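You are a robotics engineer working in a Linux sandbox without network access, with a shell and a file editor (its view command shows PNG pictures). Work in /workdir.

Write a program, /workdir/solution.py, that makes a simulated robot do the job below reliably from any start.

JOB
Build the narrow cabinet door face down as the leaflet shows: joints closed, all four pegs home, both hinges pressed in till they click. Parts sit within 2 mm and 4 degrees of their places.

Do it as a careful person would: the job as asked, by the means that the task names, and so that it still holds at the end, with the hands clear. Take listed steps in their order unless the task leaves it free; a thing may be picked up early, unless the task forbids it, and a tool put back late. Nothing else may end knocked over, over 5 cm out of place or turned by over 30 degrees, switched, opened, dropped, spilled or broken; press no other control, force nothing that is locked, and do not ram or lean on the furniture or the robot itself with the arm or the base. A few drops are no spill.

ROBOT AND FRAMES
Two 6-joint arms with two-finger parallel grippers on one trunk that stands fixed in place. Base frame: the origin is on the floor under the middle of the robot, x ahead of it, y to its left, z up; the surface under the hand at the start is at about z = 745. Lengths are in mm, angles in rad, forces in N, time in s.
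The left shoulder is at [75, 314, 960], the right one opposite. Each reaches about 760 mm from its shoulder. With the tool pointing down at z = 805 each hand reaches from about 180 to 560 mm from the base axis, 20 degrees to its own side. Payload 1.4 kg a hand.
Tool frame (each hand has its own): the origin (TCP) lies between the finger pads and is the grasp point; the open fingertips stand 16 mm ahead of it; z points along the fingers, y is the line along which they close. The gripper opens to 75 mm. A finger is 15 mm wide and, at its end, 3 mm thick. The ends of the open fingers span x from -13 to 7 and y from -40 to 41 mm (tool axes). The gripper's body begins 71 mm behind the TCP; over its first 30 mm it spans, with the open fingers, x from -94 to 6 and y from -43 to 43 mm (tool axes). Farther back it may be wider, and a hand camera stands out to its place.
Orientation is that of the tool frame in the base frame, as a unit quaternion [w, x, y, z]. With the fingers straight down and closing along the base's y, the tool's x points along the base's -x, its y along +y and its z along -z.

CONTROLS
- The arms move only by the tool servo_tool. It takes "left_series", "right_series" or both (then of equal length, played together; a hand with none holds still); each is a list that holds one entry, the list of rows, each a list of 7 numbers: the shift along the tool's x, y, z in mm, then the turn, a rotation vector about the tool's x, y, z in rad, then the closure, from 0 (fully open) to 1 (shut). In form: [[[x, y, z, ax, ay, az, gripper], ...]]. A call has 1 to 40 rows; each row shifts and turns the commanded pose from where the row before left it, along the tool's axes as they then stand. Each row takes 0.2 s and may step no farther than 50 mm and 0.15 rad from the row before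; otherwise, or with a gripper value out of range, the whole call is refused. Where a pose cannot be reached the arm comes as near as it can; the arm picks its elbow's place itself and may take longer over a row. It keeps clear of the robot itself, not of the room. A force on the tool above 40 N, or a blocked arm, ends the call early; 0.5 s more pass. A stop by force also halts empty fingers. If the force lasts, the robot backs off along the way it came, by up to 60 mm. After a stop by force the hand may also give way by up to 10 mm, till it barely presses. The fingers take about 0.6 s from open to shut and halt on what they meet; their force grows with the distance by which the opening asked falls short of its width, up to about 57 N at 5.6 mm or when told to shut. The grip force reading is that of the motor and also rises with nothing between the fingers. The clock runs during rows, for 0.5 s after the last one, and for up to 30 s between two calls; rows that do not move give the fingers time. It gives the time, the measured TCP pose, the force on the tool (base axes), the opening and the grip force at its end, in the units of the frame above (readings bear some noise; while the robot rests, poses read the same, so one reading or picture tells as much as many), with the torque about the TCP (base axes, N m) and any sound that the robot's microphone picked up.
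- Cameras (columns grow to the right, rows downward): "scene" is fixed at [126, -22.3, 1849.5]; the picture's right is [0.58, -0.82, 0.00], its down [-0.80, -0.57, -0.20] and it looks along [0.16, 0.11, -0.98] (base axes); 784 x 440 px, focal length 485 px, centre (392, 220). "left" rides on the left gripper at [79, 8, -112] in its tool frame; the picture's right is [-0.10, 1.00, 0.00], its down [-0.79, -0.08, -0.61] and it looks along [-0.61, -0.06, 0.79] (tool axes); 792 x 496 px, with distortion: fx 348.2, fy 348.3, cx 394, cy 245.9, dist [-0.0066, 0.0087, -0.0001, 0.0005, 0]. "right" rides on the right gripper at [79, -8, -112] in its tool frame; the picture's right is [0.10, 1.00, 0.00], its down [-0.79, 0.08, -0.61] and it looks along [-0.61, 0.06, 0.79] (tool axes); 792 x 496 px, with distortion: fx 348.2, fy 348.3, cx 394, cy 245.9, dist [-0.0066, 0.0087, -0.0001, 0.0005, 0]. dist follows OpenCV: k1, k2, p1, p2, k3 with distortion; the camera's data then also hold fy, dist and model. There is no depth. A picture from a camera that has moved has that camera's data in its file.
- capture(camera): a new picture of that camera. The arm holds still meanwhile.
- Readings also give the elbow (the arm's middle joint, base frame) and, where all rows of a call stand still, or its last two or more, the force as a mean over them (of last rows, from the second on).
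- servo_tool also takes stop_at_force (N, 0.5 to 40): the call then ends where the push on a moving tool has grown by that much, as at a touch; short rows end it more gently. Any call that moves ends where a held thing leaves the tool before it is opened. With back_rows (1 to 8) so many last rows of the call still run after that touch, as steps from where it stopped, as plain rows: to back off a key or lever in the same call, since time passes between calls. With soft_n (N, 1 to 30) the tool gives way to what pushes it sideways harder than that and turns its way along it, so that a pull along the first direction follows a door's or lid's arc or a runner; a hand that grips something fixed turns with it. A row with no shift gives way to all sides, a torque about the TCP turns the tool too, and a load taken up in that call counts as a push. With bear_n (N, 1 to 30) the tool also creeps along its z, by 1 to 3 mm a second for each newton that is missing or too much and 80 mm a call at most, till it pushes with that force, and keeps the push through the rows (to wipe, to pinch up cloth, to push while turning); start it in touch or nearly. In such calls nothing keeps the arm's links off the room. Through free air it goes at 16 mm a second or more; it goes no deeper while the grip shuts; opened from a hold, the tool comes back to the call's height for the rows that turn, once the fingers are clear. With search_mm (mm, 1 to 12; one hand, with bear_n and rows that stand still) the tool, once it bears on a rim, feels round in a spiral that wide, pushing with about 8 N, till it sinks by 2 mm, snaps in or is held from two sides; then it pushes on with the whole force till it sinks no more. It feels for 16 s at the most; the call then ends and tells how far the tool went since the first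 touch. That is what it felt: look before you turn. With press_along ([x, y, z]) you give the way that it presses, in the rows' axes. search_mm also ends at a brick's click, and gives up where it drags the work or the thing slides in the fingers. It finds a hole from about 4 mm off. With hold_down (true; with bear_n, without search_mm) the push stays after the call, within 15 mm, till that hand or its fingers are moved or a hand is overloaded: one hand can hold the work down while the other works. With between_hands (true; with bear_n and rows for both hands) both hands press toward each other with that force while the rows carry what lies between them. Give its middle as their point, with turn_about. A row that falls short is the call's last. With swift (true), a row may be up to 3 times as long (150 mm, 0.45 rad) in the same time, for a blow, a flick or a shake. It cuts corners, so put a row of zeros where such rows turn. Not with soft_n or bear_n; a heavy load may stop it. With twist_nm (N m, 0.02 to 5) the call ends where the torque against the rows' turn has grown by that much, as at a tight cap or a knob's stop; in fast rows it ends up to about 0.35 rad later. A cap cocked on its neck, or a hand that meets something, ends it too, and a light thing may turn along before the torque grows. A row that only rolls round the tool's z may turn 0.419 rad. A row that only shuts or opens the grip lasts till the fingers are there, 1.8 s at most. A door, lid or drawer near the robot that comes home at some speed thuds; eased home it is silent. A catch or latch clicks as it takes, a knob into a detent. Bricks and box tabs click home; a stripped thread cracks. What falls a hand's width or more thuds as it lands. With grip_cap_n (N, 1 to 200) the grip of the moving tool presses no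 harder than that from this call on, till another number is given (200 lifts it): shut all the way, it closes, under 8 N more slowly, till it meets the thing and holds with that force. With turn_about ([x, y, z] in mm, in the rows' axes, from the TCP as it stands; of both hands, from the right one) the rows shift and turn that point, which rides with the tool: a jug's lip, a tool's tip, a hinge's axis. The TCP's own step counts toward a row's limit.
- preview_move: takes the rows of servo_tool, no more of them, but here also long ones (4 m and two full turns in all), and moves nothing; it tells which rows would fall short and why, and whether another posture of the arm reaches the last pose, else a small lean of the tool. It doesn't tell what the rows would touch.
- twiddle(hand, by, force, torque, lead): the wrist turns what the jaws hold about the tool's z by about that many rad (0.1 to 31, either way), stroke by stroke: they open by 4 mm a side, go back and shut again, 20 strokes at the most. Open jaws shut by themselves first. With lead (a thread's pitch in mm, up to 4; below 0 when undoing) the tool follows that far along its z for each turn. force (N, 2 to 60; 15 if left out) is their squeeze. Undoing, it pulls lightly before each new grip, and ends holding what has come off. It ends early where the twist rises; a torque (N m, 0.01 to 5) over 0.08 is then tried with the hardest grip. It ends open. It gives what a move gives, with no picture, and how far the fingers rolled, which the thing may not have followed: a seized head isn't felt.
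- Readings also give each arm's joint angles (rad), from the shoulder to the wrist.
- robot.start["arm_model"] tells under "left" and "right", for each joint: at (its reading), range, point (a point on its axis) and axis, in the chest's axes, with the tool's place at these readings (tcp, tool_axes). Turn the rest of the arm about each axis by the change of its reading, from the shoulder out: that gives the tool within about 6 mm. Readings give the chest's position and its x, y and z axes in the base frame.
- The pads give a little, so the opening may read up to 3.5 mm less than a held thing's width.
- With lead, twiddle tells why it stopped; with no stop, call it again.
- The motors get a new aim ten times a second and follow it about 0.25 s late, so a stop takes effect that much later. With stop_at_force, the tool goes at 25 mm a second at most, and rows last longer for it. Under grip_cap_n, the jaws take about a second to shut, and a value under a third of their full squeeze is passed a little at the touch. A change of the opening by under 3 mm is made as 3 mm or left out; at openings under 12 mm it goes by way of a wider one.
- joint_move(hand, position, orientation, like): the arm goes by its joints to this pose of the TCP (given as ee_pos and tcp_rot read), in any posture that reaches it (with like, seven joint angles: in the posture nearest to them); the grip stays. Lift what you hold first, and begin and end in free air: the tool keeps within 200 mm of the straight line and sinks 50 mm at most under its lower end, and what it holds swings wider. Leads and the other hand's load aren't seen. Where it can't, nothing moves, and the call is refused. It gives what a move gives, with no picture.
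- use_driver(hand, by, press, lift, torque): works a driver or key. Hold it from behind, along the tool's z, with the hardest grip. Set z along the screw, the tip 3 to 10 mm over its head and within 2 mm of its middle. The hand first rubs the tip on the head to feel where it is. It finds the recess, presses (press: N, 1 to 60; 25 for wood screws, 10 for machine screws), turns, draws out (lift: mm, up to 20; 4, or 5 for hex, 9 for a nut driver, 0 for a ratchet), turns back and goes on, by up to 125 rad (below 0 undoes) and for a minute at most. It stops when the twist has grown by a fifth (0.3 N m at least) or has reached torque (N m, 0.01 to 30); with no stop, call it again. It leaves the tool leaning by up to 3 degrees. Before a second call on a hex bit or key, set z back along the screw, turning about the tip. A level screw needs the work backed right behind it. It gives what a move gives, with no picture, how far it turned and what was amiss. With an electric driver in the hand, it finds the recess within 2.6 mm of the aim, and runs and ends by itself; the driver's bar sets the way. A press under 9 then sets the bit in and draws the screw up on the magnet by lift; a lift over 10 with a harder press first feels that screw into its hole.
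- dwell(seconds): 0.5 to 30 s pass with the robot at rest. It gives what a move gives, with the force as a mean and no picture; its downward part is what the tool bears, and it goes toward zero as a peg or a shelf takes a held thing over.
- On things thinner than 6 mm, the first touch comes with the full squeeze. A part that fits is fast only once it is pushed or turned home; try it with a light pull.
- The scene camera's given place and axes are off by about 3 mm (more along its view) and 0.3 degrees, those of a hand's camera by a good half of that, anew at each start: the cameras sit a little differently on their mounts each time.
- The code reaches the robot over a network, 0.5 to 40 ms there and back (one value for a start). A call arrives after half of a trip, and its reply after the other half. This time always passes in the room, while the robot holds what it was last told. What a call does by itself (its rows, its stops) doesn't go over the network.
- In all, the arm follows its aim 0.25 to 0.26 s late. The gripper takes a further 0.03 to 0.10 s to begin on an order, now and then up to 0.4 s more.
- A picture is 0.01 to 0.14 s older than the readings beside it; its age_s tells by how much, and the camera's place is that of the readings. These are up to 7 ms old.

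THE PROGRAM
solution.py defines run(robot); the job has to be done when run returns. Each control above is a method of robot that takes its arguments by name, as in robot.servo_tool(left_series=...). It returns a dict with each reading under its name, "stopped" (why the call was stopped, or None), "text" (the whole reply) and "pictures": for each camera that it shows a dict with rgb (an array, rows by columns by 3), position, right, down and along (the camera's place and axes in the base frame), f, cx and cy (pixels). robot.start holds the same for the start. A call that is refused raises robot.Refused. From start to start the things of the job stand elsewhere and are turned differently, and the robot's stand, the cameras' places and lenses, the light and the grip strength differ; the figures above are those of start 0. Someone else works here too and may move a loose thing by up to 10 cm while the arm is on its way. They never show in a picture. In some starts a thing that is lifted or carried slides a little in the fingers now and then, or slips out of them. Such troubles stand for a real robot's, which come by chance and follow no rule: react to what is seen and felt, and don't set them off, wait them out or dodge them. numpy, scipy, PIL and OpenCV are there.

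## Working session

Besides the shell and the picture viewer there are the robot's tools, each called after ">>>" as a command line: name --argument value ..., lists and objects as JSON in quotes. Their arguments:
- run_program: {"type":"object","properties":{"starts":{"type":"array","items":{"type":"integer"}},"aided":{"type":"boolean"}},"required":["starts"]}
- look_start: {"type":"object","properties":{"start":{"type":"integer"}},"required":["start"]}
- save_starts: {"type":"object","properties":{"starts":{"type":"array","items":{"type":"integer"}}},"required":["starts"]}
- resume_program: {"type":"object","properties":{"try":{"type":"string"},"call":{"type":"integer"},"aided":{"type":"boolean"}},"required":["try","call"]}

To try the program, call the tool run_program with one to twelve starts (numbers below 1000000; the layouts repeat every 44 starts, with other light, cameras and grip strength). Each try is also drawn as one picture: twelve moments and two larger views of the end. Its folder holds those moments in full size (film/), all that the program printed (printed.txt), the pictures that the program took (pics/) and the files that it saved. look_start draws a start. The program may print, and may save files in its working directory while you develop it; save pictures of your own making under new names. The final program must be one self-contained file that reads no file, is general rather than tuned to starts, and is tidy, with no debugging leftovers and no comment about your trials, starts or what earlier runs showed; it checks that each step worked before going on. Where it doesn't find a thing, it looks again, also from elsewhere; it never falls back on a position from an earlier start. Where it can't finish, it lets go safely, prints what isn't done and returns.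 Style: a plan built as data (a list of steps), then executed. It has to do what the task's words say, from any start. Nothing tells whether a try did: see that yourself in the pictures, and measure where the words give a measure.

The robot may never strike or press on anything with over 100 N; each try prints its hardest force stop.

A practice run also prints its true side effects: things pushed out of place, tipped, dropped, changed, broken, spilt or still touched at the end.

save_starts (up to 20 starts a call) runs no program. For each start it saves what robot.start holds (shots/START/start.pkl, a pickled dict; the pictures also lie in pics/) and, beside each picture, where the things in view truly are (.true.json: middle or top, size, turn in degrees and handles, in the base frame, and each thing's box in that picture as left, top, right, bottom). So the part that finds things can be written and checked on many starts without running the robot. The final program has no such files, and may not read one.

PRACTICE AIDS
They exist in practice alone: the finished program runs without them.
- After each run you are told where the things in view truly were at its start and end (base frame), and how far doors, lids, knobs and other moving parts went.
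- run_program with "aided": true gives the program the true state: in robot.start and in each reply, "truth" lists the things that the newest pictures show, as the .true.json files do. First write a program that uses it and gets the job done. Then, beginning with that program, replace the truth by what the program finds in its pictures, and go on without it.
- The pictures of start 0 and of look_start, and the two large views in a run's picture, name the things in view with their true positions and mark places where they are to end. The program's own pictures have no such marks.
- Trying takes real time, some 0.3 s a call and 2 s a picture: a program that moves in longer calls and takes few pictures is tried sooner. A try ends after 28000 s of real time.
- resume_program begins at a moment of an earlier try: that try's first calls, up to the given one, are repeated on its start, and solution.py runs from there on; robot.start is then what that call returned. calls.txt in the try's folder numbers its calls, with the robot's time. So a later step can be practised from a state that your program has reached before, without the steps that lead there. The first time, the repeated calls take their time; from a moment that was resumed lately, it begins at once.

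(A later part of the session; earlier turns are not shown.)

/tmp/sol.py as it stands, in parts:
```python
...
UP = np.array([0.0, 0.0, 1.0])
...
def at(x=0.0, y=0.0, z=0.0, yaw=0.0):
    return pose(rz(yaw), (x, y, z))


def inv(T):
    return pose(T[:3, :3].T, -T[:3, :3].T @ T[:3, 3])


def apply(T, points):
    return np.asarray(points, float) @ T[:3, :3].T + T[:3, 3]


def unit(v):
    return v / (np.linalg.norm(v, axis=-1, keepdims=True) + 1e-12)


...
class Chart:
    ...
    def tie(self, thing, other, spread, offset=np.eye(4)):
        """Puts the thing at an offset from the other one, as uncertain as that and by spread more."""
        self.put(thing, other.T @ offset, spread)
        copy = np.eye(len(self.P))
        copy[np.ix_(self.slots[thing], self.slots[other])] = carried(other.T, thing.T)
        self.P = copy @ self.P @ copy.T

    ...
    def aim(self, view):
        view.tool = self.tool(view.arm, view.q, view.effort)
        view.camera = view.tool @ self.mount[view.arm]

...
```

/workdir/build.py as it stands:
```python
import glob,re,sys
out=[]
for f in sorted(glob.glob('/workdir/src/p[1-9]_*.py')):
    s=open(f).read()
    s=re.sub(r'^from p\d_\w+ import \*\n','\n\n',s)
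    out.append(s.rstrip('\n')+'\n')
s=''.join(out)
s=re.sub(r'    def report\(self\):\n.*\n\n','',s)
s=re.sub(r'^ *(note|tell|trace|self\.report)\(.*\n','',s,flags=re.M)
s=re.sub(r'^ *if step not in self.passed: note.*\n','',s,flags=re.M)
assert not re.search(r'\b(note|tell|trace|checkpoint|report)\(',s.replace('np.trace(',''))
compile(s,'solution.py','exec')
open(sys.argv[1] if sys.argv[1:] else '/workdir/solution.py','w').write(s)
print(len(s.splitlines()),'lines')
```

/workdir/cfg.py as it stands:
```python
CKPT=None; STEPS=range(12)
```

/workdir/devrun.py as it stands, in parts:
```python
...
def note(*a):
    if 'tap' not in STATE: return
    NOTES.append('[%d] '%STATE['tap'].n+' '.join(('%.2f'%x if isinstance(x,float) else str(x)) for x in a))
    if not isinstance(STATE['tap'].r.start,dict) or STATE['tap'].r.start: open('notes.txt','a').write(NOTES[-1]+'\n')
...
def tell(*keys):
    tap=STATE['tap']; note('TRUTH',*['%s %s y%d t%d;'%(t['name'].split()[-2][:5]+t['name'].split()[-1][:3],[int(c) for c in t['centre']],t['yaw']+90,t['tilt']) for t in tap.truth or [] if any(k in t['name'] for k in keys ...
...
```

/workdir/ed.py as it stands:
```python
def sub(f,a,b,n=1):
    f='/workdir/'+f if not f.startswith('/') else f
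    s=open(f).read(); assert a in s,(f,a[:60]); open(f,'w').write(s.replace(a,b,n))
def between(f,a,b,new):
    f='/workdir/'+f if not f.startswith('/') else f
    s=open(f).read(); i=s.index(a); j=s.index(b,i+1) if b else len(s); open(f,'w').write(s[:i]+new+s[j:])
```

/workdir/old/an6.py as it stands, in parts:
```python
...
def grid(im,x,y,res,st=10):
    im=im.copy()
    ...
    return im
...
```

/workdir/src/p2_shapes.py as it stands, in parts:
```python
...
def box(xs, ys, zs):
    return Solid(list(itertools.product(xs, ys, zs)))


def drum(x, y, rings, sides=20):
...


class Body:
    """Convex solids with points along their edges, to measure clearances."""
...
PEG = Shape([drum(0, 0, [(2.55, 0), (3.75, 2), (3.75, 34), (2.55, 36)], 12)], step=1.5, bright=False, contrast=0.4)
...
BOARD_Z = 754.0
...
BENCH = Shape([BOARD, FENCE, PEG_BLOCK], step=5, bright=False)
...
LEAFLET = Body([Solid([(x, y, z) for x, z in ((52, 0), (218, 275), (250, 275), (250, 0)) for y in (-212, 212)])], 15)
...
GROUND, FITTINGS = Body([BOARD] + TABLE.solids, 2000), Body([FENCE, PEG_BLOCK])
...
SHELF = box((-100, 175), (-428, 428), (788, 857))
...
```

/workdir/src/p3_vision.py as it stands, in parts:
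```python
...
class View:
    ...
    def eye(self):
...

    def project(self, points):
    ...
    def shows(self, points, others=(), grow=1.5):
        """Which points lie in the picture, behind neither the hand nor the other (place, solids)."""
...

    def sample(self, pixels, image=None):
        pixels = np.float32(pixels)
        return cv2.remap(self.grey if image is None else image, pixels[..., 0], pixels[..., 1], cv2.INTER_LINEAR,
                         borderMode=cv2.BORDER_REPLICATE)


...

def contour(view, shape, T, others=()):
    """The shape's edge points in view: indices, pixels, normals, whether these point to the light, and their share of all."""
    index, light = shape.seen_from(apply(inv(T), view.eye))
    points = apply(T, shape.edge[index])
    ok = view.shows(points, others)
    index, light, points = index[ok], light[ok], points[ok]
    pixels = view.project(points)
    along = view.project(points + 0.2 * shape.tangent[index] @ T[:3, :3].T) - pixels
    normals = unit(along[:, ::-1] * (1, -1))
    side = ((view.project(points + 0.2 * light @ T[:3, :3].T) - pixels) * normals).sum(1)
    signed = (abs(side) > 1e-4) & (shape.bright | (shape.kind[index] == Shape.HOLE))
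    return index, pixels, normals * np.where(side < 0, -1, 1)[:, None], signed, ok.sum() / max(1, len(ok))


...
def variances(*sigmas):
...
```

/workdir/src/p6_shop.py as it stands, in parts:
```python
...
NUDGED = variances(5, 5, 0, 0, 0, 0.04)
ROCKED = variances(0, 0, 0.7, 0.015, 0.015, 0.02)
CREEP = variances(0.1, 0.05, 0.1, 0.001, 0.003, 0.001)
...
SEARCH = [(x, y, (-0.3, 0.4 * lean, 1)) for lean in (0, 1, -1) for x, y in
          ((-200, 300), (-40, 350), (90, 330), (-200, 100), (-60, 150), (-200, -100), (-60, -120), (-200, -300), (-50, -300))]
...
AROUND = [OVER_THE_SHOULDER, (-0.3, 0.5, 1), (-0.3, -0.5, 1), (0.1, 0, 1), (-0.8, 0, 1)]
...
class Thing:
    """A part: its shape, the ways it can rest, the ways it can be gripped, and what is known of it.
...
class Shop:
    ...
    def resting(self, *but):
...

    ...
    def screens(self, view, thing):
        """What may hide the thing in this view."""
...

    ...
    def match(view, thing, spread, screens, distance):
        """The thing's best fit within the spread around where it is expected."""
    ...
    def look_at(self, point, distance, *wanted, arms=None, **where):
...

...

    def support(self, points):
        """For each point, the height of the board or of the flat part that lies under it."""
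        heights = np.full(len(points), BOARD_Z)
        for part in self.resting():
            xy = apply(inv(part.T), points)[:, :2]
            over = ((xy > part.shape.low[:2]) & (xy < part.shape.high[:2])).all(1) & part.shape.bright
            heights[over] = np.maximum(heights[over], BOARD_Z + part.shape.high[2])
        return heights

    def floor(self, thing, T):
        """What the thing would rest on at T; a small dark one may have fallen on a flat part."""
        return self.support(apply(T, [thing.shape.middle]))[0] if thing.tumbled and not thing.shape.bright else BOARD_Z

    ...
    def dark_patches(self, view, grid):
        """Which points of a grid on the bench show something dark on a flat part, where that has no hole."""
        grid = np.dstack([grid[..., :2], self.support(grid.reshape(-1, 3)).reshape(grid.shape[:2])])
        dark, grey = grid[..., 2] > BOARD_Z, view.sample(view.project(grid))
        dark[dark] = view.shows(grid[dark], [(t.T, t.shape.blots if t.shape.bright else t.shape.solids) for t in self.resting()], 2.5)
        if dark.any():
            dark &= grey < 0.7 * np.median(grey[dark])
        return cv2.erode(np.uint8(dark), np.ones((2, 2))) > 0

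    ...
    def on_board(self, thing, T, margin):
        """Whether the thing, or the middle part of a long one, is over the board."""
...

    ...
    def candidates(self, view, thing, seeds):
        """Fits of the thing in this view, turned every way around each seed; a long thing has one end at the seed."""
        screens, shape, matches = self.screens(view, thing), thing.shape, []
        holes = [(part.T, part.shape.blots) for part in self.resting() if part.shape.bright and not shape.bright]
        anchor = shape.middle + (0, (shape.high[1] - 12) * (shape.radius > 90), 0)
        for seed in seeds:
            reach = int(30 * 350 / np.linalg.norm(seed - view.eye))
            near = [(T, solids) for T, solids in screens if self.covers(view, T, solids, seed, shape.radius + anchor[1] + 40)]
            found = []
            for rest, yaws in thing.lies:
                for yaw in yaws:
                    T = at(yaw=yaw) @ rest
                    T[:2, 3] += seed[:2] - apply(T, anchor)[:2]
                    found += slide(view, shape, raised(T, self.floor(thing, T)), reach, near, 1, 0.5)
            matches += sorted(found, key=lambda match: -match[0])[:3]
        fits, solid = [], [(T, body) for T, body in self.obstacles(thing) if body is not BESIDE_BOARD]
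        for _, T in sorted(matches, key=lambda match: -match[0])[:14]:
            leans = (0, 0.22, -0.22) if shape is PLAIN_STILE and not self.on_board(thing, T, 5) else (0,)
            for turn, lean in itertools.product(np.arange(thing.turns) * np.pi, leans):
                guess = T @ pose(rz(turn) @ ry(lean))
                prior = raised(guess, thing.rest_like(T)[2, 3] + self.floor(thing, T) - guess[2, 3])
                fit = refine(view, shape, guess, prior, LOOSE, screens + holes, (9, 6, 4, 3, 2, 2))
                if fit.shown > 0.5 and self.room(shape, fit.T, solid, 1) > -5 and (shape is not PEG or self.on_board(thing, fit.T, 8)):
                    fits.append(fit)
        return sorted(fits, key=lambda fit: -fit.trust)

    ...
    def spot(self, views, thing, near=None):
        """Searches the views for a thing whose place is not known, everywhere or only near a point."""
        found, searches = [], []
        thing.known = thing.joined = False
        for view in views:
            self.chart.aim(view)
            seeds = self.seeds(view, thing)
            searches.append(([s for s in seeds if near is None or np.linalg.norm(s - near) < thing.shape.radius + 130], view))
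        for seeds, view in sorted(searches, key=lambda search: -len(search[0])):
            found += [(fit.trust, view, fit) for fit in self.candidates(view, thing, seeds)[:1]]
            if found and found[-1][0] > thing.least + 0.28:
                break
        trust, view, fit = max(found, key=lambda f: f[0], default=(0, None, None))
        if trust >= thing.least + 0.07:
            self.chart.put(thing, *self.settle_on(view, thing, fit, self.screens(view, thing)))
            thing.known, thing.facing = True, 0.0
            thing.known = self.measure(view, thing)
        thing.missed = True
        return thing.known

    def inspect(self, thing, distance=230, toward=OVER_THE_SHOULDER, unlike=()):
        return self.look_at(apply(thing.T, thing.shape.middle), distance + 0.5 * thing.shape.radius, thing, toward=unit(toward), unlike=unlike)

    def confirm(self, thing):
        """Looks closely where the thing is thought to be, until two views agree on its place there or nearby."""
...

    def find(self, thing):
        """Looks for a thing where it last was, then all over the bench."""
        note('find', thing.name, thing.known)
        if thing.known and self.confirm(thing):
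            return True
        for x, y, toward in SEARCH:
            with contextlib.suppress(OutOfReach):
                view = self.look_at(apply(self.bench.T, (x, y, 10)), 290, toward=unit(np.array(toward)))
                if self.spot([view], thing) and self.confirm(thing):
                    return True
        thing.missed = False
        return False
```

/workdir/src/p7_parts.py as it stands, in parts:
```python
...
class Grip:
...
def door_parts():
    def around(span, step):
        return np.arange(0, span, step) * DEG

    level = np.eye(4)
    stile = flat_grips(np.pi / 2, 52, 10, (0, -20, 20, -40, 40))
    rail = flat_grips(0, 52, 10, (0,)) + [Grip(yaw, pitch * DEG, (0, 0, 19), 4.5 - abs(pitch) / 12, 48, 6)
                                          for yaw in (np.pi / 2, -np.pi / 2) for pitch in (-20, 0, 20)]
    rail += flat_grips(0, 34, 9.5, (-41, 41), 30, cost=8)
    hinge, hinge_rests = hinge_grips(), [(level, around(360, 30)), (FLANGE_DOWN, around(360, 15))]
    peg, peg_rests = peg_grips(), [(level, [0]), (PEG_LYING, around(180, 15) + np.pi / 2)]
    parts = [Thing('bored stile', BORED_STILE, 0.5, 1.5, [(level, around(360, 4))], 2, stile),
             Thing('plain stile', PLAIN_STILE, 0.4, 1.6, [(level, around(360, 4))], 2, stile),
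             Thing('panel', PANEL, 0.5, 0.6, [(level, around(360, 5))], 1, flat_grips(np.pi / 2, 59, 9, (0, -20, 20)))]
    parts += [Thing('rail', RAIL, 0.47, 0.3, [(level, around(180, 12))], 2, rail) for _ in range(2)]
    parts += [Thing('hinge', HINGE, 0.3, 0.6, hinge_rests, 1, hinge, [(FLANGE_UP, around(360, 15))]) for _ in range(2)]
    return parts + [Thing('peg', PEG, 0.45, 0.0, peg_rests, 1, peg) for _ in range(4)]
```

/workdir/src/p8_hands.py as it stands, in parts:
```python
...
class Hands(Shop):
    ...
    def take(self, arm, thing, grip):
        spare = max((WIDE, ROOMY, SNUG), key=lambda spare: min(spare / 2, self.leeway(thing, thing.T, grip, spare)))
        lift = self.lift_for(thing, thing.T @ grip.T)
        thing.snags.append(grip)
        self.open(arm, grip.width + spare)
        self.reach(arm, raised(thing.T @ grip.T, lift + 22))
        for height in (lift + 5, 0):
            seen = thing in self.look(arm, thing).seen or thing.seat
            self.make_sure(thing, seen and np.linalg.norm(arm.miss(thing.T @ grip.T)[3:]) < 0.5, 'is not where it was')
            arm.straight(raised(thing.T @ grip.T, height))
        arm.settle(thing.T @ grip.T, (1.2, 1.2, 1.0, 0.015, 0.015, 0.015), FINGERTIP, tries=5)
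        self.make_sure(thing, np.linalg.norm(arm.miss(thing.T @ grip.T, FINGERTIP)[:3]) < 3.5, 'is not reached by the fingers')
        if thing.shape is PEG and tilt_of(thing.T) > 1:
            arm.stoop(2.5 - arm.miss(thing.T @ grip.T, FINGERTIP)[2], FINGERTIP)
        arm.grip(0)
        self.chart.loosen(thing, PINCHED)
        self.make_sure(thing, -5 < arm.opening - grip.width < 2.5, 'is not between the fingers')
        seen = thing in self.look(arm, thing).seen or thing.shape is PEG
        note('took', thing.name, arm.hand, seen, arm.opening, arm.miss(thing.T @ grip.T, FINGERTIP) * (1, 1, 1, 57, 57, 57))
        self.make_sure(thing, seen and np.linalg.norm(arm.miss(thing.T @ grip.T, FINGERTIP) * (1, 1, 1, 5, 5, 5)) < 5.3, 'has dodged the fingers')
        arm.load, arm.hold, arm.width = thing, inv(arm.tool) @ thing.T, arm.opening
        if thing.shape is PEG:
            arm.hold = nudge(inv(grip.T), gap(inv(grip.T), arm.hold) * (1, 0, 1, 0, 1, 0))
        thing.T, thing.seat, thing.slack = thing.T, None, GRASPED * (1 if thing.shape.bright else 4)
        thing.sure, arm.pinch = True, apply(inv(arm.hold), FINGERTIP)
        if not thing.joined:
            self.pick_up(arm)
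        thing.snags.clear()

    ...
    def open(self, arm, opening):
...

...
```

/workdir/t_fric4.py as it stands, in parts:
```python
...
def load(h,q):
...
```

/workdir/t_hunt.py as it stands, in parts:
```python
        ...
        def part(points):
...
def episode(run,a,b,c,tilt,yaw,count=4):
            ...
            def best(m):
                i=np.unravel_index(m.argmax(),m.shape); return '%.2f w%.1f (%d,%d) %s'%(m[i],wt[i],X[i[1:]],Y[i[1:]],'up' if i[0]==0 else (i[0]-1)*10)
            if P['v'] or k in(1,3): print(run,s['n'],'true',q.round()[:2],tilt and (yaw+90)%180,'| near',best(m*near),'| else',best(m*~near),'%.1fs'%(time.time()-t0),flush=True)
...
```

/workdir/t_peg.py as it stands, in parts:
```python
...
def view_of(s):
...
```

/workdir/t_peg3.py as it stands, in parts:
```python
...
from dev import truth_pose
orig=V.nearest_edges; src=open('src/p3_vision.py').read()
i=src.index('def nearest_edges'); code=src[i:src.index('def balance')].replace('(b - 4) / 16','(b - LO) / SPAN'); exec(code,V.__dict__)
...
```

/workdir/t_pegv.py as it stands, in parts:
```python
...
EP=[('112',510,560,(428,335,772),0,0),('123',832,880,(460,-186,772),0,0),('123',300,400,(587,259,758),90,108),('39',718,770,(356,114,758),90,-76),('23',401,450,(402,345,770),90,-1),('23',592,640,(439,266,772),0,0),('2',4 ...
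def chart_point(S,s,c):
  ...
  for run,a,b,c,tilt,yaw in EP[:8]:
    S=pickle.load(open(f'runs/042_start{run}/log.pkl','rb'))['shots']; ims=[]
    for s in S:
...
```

```bash
cd /workdir; cp -r src old/src_044a; python3 - <<'EOF'
from ed import sub,between
sub('src/p3_vision.py','''    def sample(self, pixels, image=None):''','''    def paint(self, image, points, value):
        """Fills in the outline of a convex body."""
        points = points[(points - self.eye) @ self.camera[:3, 2] > 15]
        if len(points) > 2:
            cv2.fillConvexPoly(image, cv2.convexHull(np.int32(self.project(points).clip(-3000, 3000) + 0.5)), value)

    def sample(self, pixels, image=None):''')
sub('src/p3_vision.py','''def contour(view''','''def masked_blur(image, mask, blur):
    return cv2.GaussianBlur(image * mask, (0, 0), blur) / (cv2.GaussianBlur(mask, (0, 0), blur) + 1e-6)


def grain(image, mask):
    """The power of a picture's slopes within a mask, and its two parts that have a direction."""
    gx, gy = (cv2.Sobel(image, cv2.CV_32F, *order) / 8 * mask for order in ((1, 0), (0, 1)))
    return cv2.GaussianBlur(np.dstack([gx * gx + gy * gy, gx * gx - gy * gy, 2 * gx * gy]), (0, 0), 1) * mask[..., None]


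def faint_edges(view, board, tops):
    """For each pixel, the grain that stands out from the bare board or from the wood, and whether either shows there."""
    dark = sum(grain(masked_blur(image, board, 0.8) - masked_blur(image, board, 4), board) for image in (view.grey, view.tint))
    noise = 5 * np.median(dark[board > 0, 0]) + 0.05 if board.any() else 1.0
    bright = grain(np.log(masked_blur(view.grey, tops, 1) + 10), tops)
    return np.dstack([dark / (dark[..., :1] + np.float32(noise)) + bright / (bright[..., :1] + 0.0036), board + tops])


def peg_signs(view, field, middles, axis):
    """For pegs with these middles: how well the faint edges run along both sides and stop at both ends, and how much shows."""
    a, b = (np.float32(view.project(middles + end * axis)) for end in (-17.5, 17.5))
    mm = np.float32(view.focal[0] / np.maximum((middles - view.eye) @ view.camera[:3, 2], 15))[..., None]
    along = unit(b - a)
    across = along[..., ::-1] * np.float32((1, -1))

    def read(spots):
        power, c, s, shown = np.moveaxis(sum(view.sample(spot, field) for spot in spots) / len(spots), -1, 0)
        return c * (across[..., 0] ** 2 - across[..., 1] ** 2) + 2 * s * across[..., 0] * across[..., 1], power, shown

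    (left, _, shown), (right, _, more) = (read([a + t * (b - a) + side * mm * across for t in (0.05, 0.23, 0.41, 0.59, 0.77, 0.95)])
                                          for side in (3.3, -3.3))
    beyond = [read([end + mm * (way * d * along + side * across) for d in (4, 8) for side in (3.3, -3.3)]) for end, way in ((a, -1), (b, 1))]
    run_on = np.maximum(*[(edges + 0.01) / (seen + 0.1) for edges, _, seen in beyond]).clip(0)
    edges, power, _ = read([a - 0.5 * mm * along, b + 0.5 * mm * along])
    near, shown = np.clip((450 - np.linalg.norm(middles - view.eye, axis=-1)) / 150, 0, 1), (shown + more) / 2
    return near * ((left + right) / 2 - 0.15 * abs(left - right) + shown * (0.15 * (power - edges) - run_on)), near * shown


def contour(view''')
between('src/p6_shop.py','    def support(self, points):','    def floor(','''    def tops(self):
        """The wooden solids that lie on the board, with their places, the lowest first."""
        solids = [(part.T, s) for part in self.resting() if part.shape.bright for s in part.shape.solids]
        return sorted(solids + [(self.bench.T, s) for s in FITTINGS.solids], key=lambda top: top[1].corners[:, 2].max())

    def support(self, points):
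        """For each point, the height of the board or of the wood that lies under it."""
        heights = np.full(points.shape[:-1], BOARD_Z)
        for T, solid in self.tops():
            xy, low, high = apply(inv(T), points)[..., :2], solid.corners.min(0), solid.corners.max(0)
            heights[((xy > low[:2]) & (xy < high[:2])).all(-1)] = BOARD_Z + high[2]
        return heights

''')
sub('src/p6_shop.py','self.support(grid.reshape(-1, 3)).reshape(grid.shape[:2])','self.support(grid)')
sub('src/p6_shop.py','''        dark[dark] = view.shows(grid[dark], [(t.T, t.shape.blots if t.shape.bright else t.shape.solids) for t in self.resting()], 2.5)
''','''        known = [(t.T, t.shape.blots if t.shape.bright else t.shape.solids) for t in self.resting()] + [(self.bench.T, BENCH.blots)]
        dark[dark] = view.shows(grid[dark], known, 2.5)
''')
sub('src/p6_shop.py',' > -5 and (shape is not PEG or self.on_board(thing, fit.T, 8)):',' > -5:')
sub('src/p6_shop.py','''    def inspect(self''','''    def bare_places(self, view):
        """Masks of the pixels that should show the bare board, and of those that should show the top of something wooden."""
        labels = np.zeros(view.grey.shape, np.uint8)
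        view.paint(labels, apply(self.bench.T, BARE_BOARD.points), 1)
        for T, solid in self.tops():
            points = Body([solid]).points
            view.paint(labels, apply(T, points), 0)
            view.paint(labels, apply(T, points[points[:, 2] > points[:, 2].max() - 0.1]), 2)
        covers = [(t.T, drum(*hole.centre[:2], [(hole.radius, hole.centre[2] + z) for z in (0, 0.1)]).corners)
                  for t in self.resting() + [self.bench] for hole in t.shape.blots]
        covers += [(t.T, t.shape.points) for t in self.resting() if not t.shape.bright]
        covers += [(view.tool, Body(solids).points) for solids in (view.hand[:2], view.hand[2:])]
        for T, points in covers + [(self.bench.T, LEAFLET.points), (np.eye(4), Body([SHELF]).points)]:
            view.paint(labels, apply(T, points), 0)
        return [np.float32(cv2.erode(np.uint8(labels == label), np.ones((rim, rim)), borderValue=0)) for label, rim in ((1, 7), (2, 5))]

    def hunt(self, peg):
        """A peg has the board's colour: adds up its faint signs over many views, and looks again wherever they gather."""
        peg.known = False
        X, Y = np.meshgrid(np.arange(-276, 120, 2.0), np.arange(-406, 408, 2.0), indexing='ij')
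        ground = np.dstack([X, Y, self.support(apply(self.bench.T, np.dstack([X, Y, 0 * X]))) - BOARD_Z])
        ways = [at(yaw=yaw) @ rest for rest, yaws in peg.rests for yaw in yaws]
        middles = [ground + UP * apply(way, PEG.middle)[2] for way in ways]
        signs, views = np.zeros((len(ways), 2) + X.shape), []
        x, y, _ = apply(inv(self.bench.T) @ peg.T, PEG.middle)
        for x, y, first in [(x, y, toward) for toward in AROUND[:2]] + SEARCH:
            for k, toward in enumerate([first] + AROUND[1:]):
                with contextlib.suppress(OutOfReach):
                    views.append(self.look_at(apply(self.bench.T, (x, y, 10)), 260, toward=unit(np.array(toward)), unlike=views[-2:]))
                    field = faint_edges(views[-1], *self.bare_places(views[-1]))
                    signs += [peg_signs(views[-1], field, apply(self.bench.T, middle), self.bench.T[:3, :3] @ way[:3, 2])
                              for way, middle in zip(ways, middles)]
                scores = signs[:, 0] / (signs[:, 1] + 0.4)
                w, i, j = np.unravel_index(scores.argmax(), scores.shape)
                x, y, _ = middles[w][i, j]
                note('hunt', scores.max(), signs[w, 1, i, j], middles[w][i, j], w)
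                tell('peg')
                if scores.max() < 0.31:
                    break
                if signs[w, 1, i, j] > 2.3 - 0.25 * k:
                    self.chart.tie(peg, self.bench, GUESSED, at(*middles[w][i, j] - apply(ways[w], PEG.middle)) @ ways[w])
                    peg.known, peg.missed, peg.tumbled = True, False, True
                    return True
            else:
                signs[:, 0, np.hypot(X - x, Y - y) < 15] = 0
        return False

    def inspect(self''')
sub('src/p6_shop.py','''ROCKED = ''','''GUESSED = variances(2, 2, 1, 0.02, 0.02, 0.07)
ROCKED = ''')
sub('src/p6_shop.py','''        if thing.known and self.confirm(thing):
            return True
        for x, y, toward in SEARCH:''','''        if thing.shape is PEG:
            return self.in_store(thing) or self.hunt(thing)
        if thing.known and self.confirm(thing):
            return True
        for x, y, toward in SEARCH:''')
sub('src/p2_shapes.py','''TABLE = ''','''BARE_BOARD = Body([box((-275, 140), (-405, 405), (-1, 0))], 20)
TABLE = ''')
sub('src/p7_parts.py','around(180, 15) + np.pi / 2','around(180, 10) + np.pi / 2')
EOF
cat > t_hunt3.py <<'EOF'
import sys,time
from t_pegv import *
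def episode(run,a,b,c,tilt,yaw,count=5):
    S=pickle.load(open(f'runs/042_start{run}/log.pkl','rb'))['shots']; k=0; last=None; views=[]
    J=ck(f'042_start{run}/s4')
    X,Y=np.meshgrid(np.arange(-276,120,2.),np.arange(-406,408,2.),indexing='ij'); peg=J.pegs[0]
    ways=[at(yaw=yaw)@rest for rest,yaws in peg.rests for yaw in yaws]; signs=np.zeros((len(ways),2)+X.shape)
    for s in S:
        if a<=s['n']<=b and s['things'] and k<count:
            v=view_of(s); p=chart_point(S,s,c)
            if not v.shows(p[None])[0] or np.linalg.norm(p-v.eye)>400 or (last is not None and np.linalg.norm(last-v.eye)<40): continue
            last=v.eye; k+=1
            J.bench.T=bench=[T for n,T,_,_ in s['things'] if n=='bench'][0]
            tp=[chart_point(S,s,t['centre']) for z in S if abs(z['n']-s['n'])<60 for t in z['truth'] if 'peg' in t['name'] and np.linalg.norm(np.subtract(t['centre'],c))>4]
            things=[(T,SH[n]) for n,T,_,_ in s['things'] if n!='bench' and (n!='peg' or any(np.linalg.norm(apply(T,PEG.middle)-q)<4 for q in tp))]
            J.things=[]
            for T,sh in things: t=Thing('x',sh,0); t.T=T; t.known=True; J.things.append(t)
            t0=time.time()
            ground=np.dstack([X,Y,J.support(apply(bench,np.dstack([X,Y,0*X])))-BOARD_Z]); middles=[ground+UP*apply(w,PEG.middle)[2] for w in ways]
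            f=faint_edges(v,*J.bare_places(v))
            signs+=[peg_signs(v,f,apply(bench,m),bench[:3,:3]@w[:3,2]) for w,m in zip(ways,middles)]
            m=signs[:,0]/(signs[:,1]+.4); q=apply(inv(bench),p); near=np.hypot(X-q[0],Y-q[1])<22
            def best(m):
                w,i,j=np.unravel_index(m.argmax(),m.shape); return '%.2f w%.1f (%d,%d) %s'%(m.max(),signs[w,1,i,j],X[i,j],Y[i,j],'up' if w==0 else ((w-1)*10+90)%180)
            if k in(1,3): print(run,s['n'],'true',q.round()[:2],tilt and (yaw+90)%180,'| near',best(m*near),'| else',best(m*~near),'%.1fs'%(time.time()-t0),flush=True)
            views.append((v,bench,list(J.things)))
    w,i,j=np.unravel_index((m*near).argmax(),m.shape); off=at(*middles[w][i,j]-apply(ways[w],PEG.middle))@ways[w]
    out=[]
    for v,bench,J.things in views:
        v.load=[]; peg.known=True; row=[]
        for d in (0,-30):
            peg.T=bench@at(x=d)@off; fit=J.match(v,peg,GUESSED+variances(1,1,1,.005,.005,.005),J.screens(v,peg),np.linalg.norm(peg.T[:3,3]-v.eye)); row.append('%.2f'%fit.score+(' %.0f'%np.linalg.norm(apply(fit.T,PEG.middle)-apply(peg.T,PEG.middle)) if d==0 else ''))
        out.append('/'.join(row))
    print('   fits',out)
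for e in EP: episode(*e)
EOF
python3 t_hunt3.py
```

```text
112 510 true [-73. 238.] 0 | near 0.39 w0.6 (-74,240) up | else 0.23 w0.9 (-48,92) 0 0.9s
112 523 true [-73. 239.] 0 | near 0.52 w1.9 (-72,242) up | else 0.23 w0.9 (-48,92) 0 0.9s
   fits ['0.69 1/0.12', '0.41 3/0.05', '0.85 0/0.09', '0.69 1/0.13', '0.72 0/0.08']
123 832 true [ -90. -182.] 0 | near 0.50 w1.0 (-88,-178) up | else 0.21 w0.9 (-52,-98) 170 1.0s
123 836 true [ -90. -182.] 0 | near 0.46 w3.0 (-90,-180) up | else 0.23 w1.0 (-274,-136) 70 0.9s
   fits ['0.60 1/0.02', '0.65 0/0.03', '0.61 1/0.05']
123 300 true [ 36. 263.] 18 | near 0.44 w0.6 (24,272) 20 | else 0.43 w1.0 (-202,304) 160 0.8s
123 354 true [ 36. 263.] 18 | near 0.52 w2.0 (40,262) 20 | else 0.43 w1.0 (-202,304) 160 0.9s
   fits ['0.00 0/0.00', '0.49 1/0.14', '0.59 3/0.00', '0.31 0/0.00', '0.33 0/0.00']
39 718 true [-144.  118.] 14 | near 0.56 w0.8 (-140,118) 20 | else 0.30 w0.5 (-44,92) 0 0.9s
39 724 true [-144.  118.] 14 | near 0.64 w2.6 (-140,122) 10 | else 0.32 w1.5 (-44,94) 0 0.8s
   fits ['0.61 4/0.15', '0.70 3/0.15', '0.54 2/0.17', '0.63 3/0.17', '0.60 2/0.15']
23 401 true [-48. 250.] 89 | near 0.49 w0.7 (-52,246) 90 | else 0.30 w1.0 (-50,100) 10 0.8s
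23 405 true [-48. 250.] 89 | near 0.58 w1.9 (-52,248) 90 | else 0.23 w0.5 (30,74) 70 0.8s
   fits ['0.74 1/0.20', '0.74 1/0.25', '0.69 1/0.21', '0.81 1/0.18', '0.60 1/0.30']
23 592 true [-11. 170.] 0 | near 0.28 w1.0 (-10,172) up | else 0.42 w1.0 (-44,96) 0 0.8s
23 596 true [-11. 170.] 0 | near 0.40 w2.7 (-10,172) up | else 0.30 w1.1 (-52,252) 80 0.8s
   fits ['0.78 2/0.19', '0.78 1/0.26', '0.77 1/0.11', '0.77 1/0.26', '0.87 1/0.20']
2 459 true [-37. 234.] 1 | near 0.35 w0.7 (-38,236) 0 | else 0.28 w1.0 (-48,94) 0 0.8s
2 463 true [-38. 234.] 1 | near 0.41 w2.1 (-38,234) 170 | else 0.22 w1.7 (-50,98) 10 0.8s
   fits ['0.90 2/0.18', '0.48 5/0.33', '0.86 1/0.24', '0.90 2/0.17', '0.84 2/0.16']
37 588 true [-161.   53.] 34 | near 0.68 w1.0 (-160,52) 30 | else 0.11 w0.9 (-136,64) 60 0.8s
37 596 true [-161.   53.] 34 | near 0.86 w3.0 (-160,52) 30 | else 0.22 w1.2 (-48,94) 10 0.8s
   fits ['0.66 1/0.14', '0.89 0/0.09', '0.65 2/0.13']
18 398 true [ 33. 152.] 0 | near 0.16 w0.3 (30,134) 110 | else 0.18 w0.6 (-70,294) 10 0.8s
   fits ['0.55 1/0.34', '0.56 3/0.46']
37 615 true [-45. 180.] 0 | near 0.60 w1.0 (-46,180) up | else 0.35 w0.5 (-160,46) 30 0.8s
37 619 true [-45. 180.] 0 | near 0.65 w3.0 (-44,180) up | else 0.35 w0.5 (-160,46) 30 0.7s
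   fits ['0.59 2/0.03', '0.70 2/0.07', '0.63 3/0.00', '0.65 2/0.10']
```

```bash
cd /workdir; python3 - <<'EOF'
from ed import sub,between
between('src/p6_shop.py','    def hunt(self, peg):','    def inspect(','''    def hunt(self, peg):
        """A peg has the board's colour: adds up its faint signs over many views, and looks again wherever they gather."""
        X, Y = np.meshgrid(np.arange(-276, 120, 2.0), np.arange(-406, 408, 2.0), indexing='ij')
        ground = np.dstack([X, Y, self.support(apply(self.bench.T, np.dstack([X, Y, 0 * X]))) - BOARD_Z])
        ways = [at(yaw=yaw) @ rest for rest, yaws in peg.rests for yaw in yaws]
        middles = [ground + UP * apply(way, PEG.middle)[2] for way in ways]
        signs, views = np.zeros((len(ways), 2) + X.shape), []
        x, y, _ = apply(inv(self.bench.T) @ peg.T, PEG.middle)
        for x, y, first in [(x, y, toward) for toward in AROUND[:2]] + SEARCH:
            for k, toward in enumerate([first] + AROUND[1:]):
                with contextlib.suppress(OutOfReach):
                    views.append(self.look_at(apply(self.bench.T, (x, y, 10)), 260, toward=unit(np.array(toward)), unlike=views[-2:]))
                    field = faint_edges(views[-1], *self.bare_places(views[-1]))
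                    signs += [peg_signs(views[-1], field, apply(self.bench.T, middle), self.bench.T[:3, :3] @ way[:3, 2])
                              for way, middle in zip(ways, middles)]
                scores = signs[:, 0] / (signs[:, 1] + 0.4)
                w, i, j = np.unravel_index(scores.argmax(), scores.shape)
                x, y, _ = middles[w][i, j]
                note('hunt', scores.max(), signs[w, 1, i, j], middles[w][i, j], w)
                tell('peg')
                if scores.max() < 0.31 or signs[w, 1, i, j] > 2.2 - 0.2 * k:
                    break
            if scores.max() >= 0.31:
                self.chart.tie(peg, self.bench, GUESSED, at(*middles[w][i, j] - apply(ways[w], PEG.middle)) @ ways[w])
                if self.confirm(peg):
                    return True
                signs[:, 0, np.hypot(X - x, Y - y) < 10] = 0
        return False

''')
between('src/p6_shop.py','''        if thing.shape is PEG:
            return self.in_store''',None,'''        found = thing.known and self.confirm(thing) or (self.hunt if thing.shape is PEG else self.search)(thing)
        thing.missed = False
        return found
''')
sub('src/p6_shop.py','''    def find(self, thing):''','''    def search(self, thing):
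        for x, y, toward in SEARCH:
            with contextlib.suppress(OutOfReach):
                view = self.look_at(apply(self.bench.T, (x, y, 10)), 290, toward=unit(np.array(toward)))
                if self.spot([view], thing) and self.confirm(thing):
                    return True
        return False

    def find(self, thing):''')
sub('src/p6_shop.py','''        for view in views:
            self.chart.aim(view)
            seeds =''','''        for view in views * (thing.shape is not PEG):
            self.chart.aim(view)
            seeds =''')
sub('src/p6_shop.py','"""Searches the views for a thing whose place is not known, everywhere or only near a point."""','"""Searches the views for a thing, other than a peg, whose place is not known, everywhere or only near a point."""')
sub('src/p6_shop.py','GUESSED = variances(2, 2, 1, 0.02, 0.02, 0.07)','GUESSED = variances(0, 0, 1, 0.02, 0.02, 0.06)')
EOF
tail -30 src/p6_shop.py; grep -n "ckpt s4" runs/042_*/notes.txt; cat stub.py
```

```text
            expected, thing.known = thing.T, True
            self.chart.loosen(thing, NUDGED)
            views.append(self.inspect(thing, 250, np.array(toward), views))
            before, now = ([0] + [thing.surplus(view.seen[thing]) if thing in view.seen else 0 for view in views])[-2:]
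            note('confirm', thing.name, before, now)
            if now > 0.25 or min(before, now) > 0.1 or self.spot(
                    views[-1:], thing, apply(expected, thing.shape.middle)) and thing.apart(expected, thing.T) < 20:
                thing.missed, thing.sure = False, True
                return True
            doubts += not thing.known
            note('unconfirmed', thing.name, thing.known, thing.apart(expected, thing.T))
            if doubts > 2:
                break
        thing.known = False
        return False

    def search(self, thing):
        for x, y, toward in SEARCH:
            with contextlib.suppress(OutOfReach):
                view = self.look_at(apply(self.bench.T, (x, y, 10)), 290, toward=unit(np.array(toward)))
                if self.spot([view], thing) and self.confirm(thing):
                    return True
        return False

    def find(self, thing):
        """Looks for a thing where it last was, then all over the bench."""
        note('find', thing.name, thing.known)
        found = thing.known and self.confirm(thing) or (self.hunt if thing.shape is PEG else self.search)(thing)
        thing.missed = False
        return found
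runs/042_start11/notes.txt:169:[475] ckpt s4 call 475
runs/042_start112/notes.txt:176:[368] ckpt s4 call 368
runs/042_start123/notes.txt:181:[351] ckpt s4 call 351
runs/042_start15/notes.txt:159:[330] ckpt s4 call 330
runs/042_start18/notes.txt:162:[337] ckpt s4 call 337
runs/042_start2/notes.txt:158:[345] ckpt s4 call 345
runs/042_start23/notes.txt:169:[383] ckpt s4 call 383
runs/042_start37/notes.txt:190:[437] ckpt s4 call 437
runs/042_start39/notes.txt:303:[664] ckpt s4 call 664
runs/042_start4/notes.txt:174:[364] ckpt s4 call 364
runs/042_start8/notes.txt:259:[541] ckpt s4 call 541
runs/042_start93/notes.txt:158:[359] ckpt s4 call 359
import sys; sys.path.insert(0,'/workdir')
from devrun import *
import cfg
def run(robot):
    J,tap=begin(robot,cfg.CKPT)
    try:
        if cfg.CKPT: J.survey=None; del J.survey; type(J).survey=lambda s: None; J.tries.clear()
        if hasattr(cfg,'setup'): cfg.setup(J)
        left=J.execute([s for k,s in enumerate(PLAN) if k in cfg.STEPS])
        note('END',[s.name for s in left],'time',tap.time,'cpu',time.process_time())
    except BaseException: note(traceback.format_exc())
    finally: end()
```

```bash
cd /workdir; cp stub.py solution.py; cp old/cfg_drop.py cfg.py; python3 - <<'EOF'
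from ed import sub,between
between('cfg.py','SEED=1',None,"SEED=2\nP={'rail':.05,'panel':.05,'plain stile':.05,'bored stile':.3,'hinge':.15,'peg':.4}\n")
EOF
python3 build.py /tmp/sol.py; python3 -c "
import sys; sys.path.insert(0,'/workdir'); import stub"
```

```text
2458 lines
```

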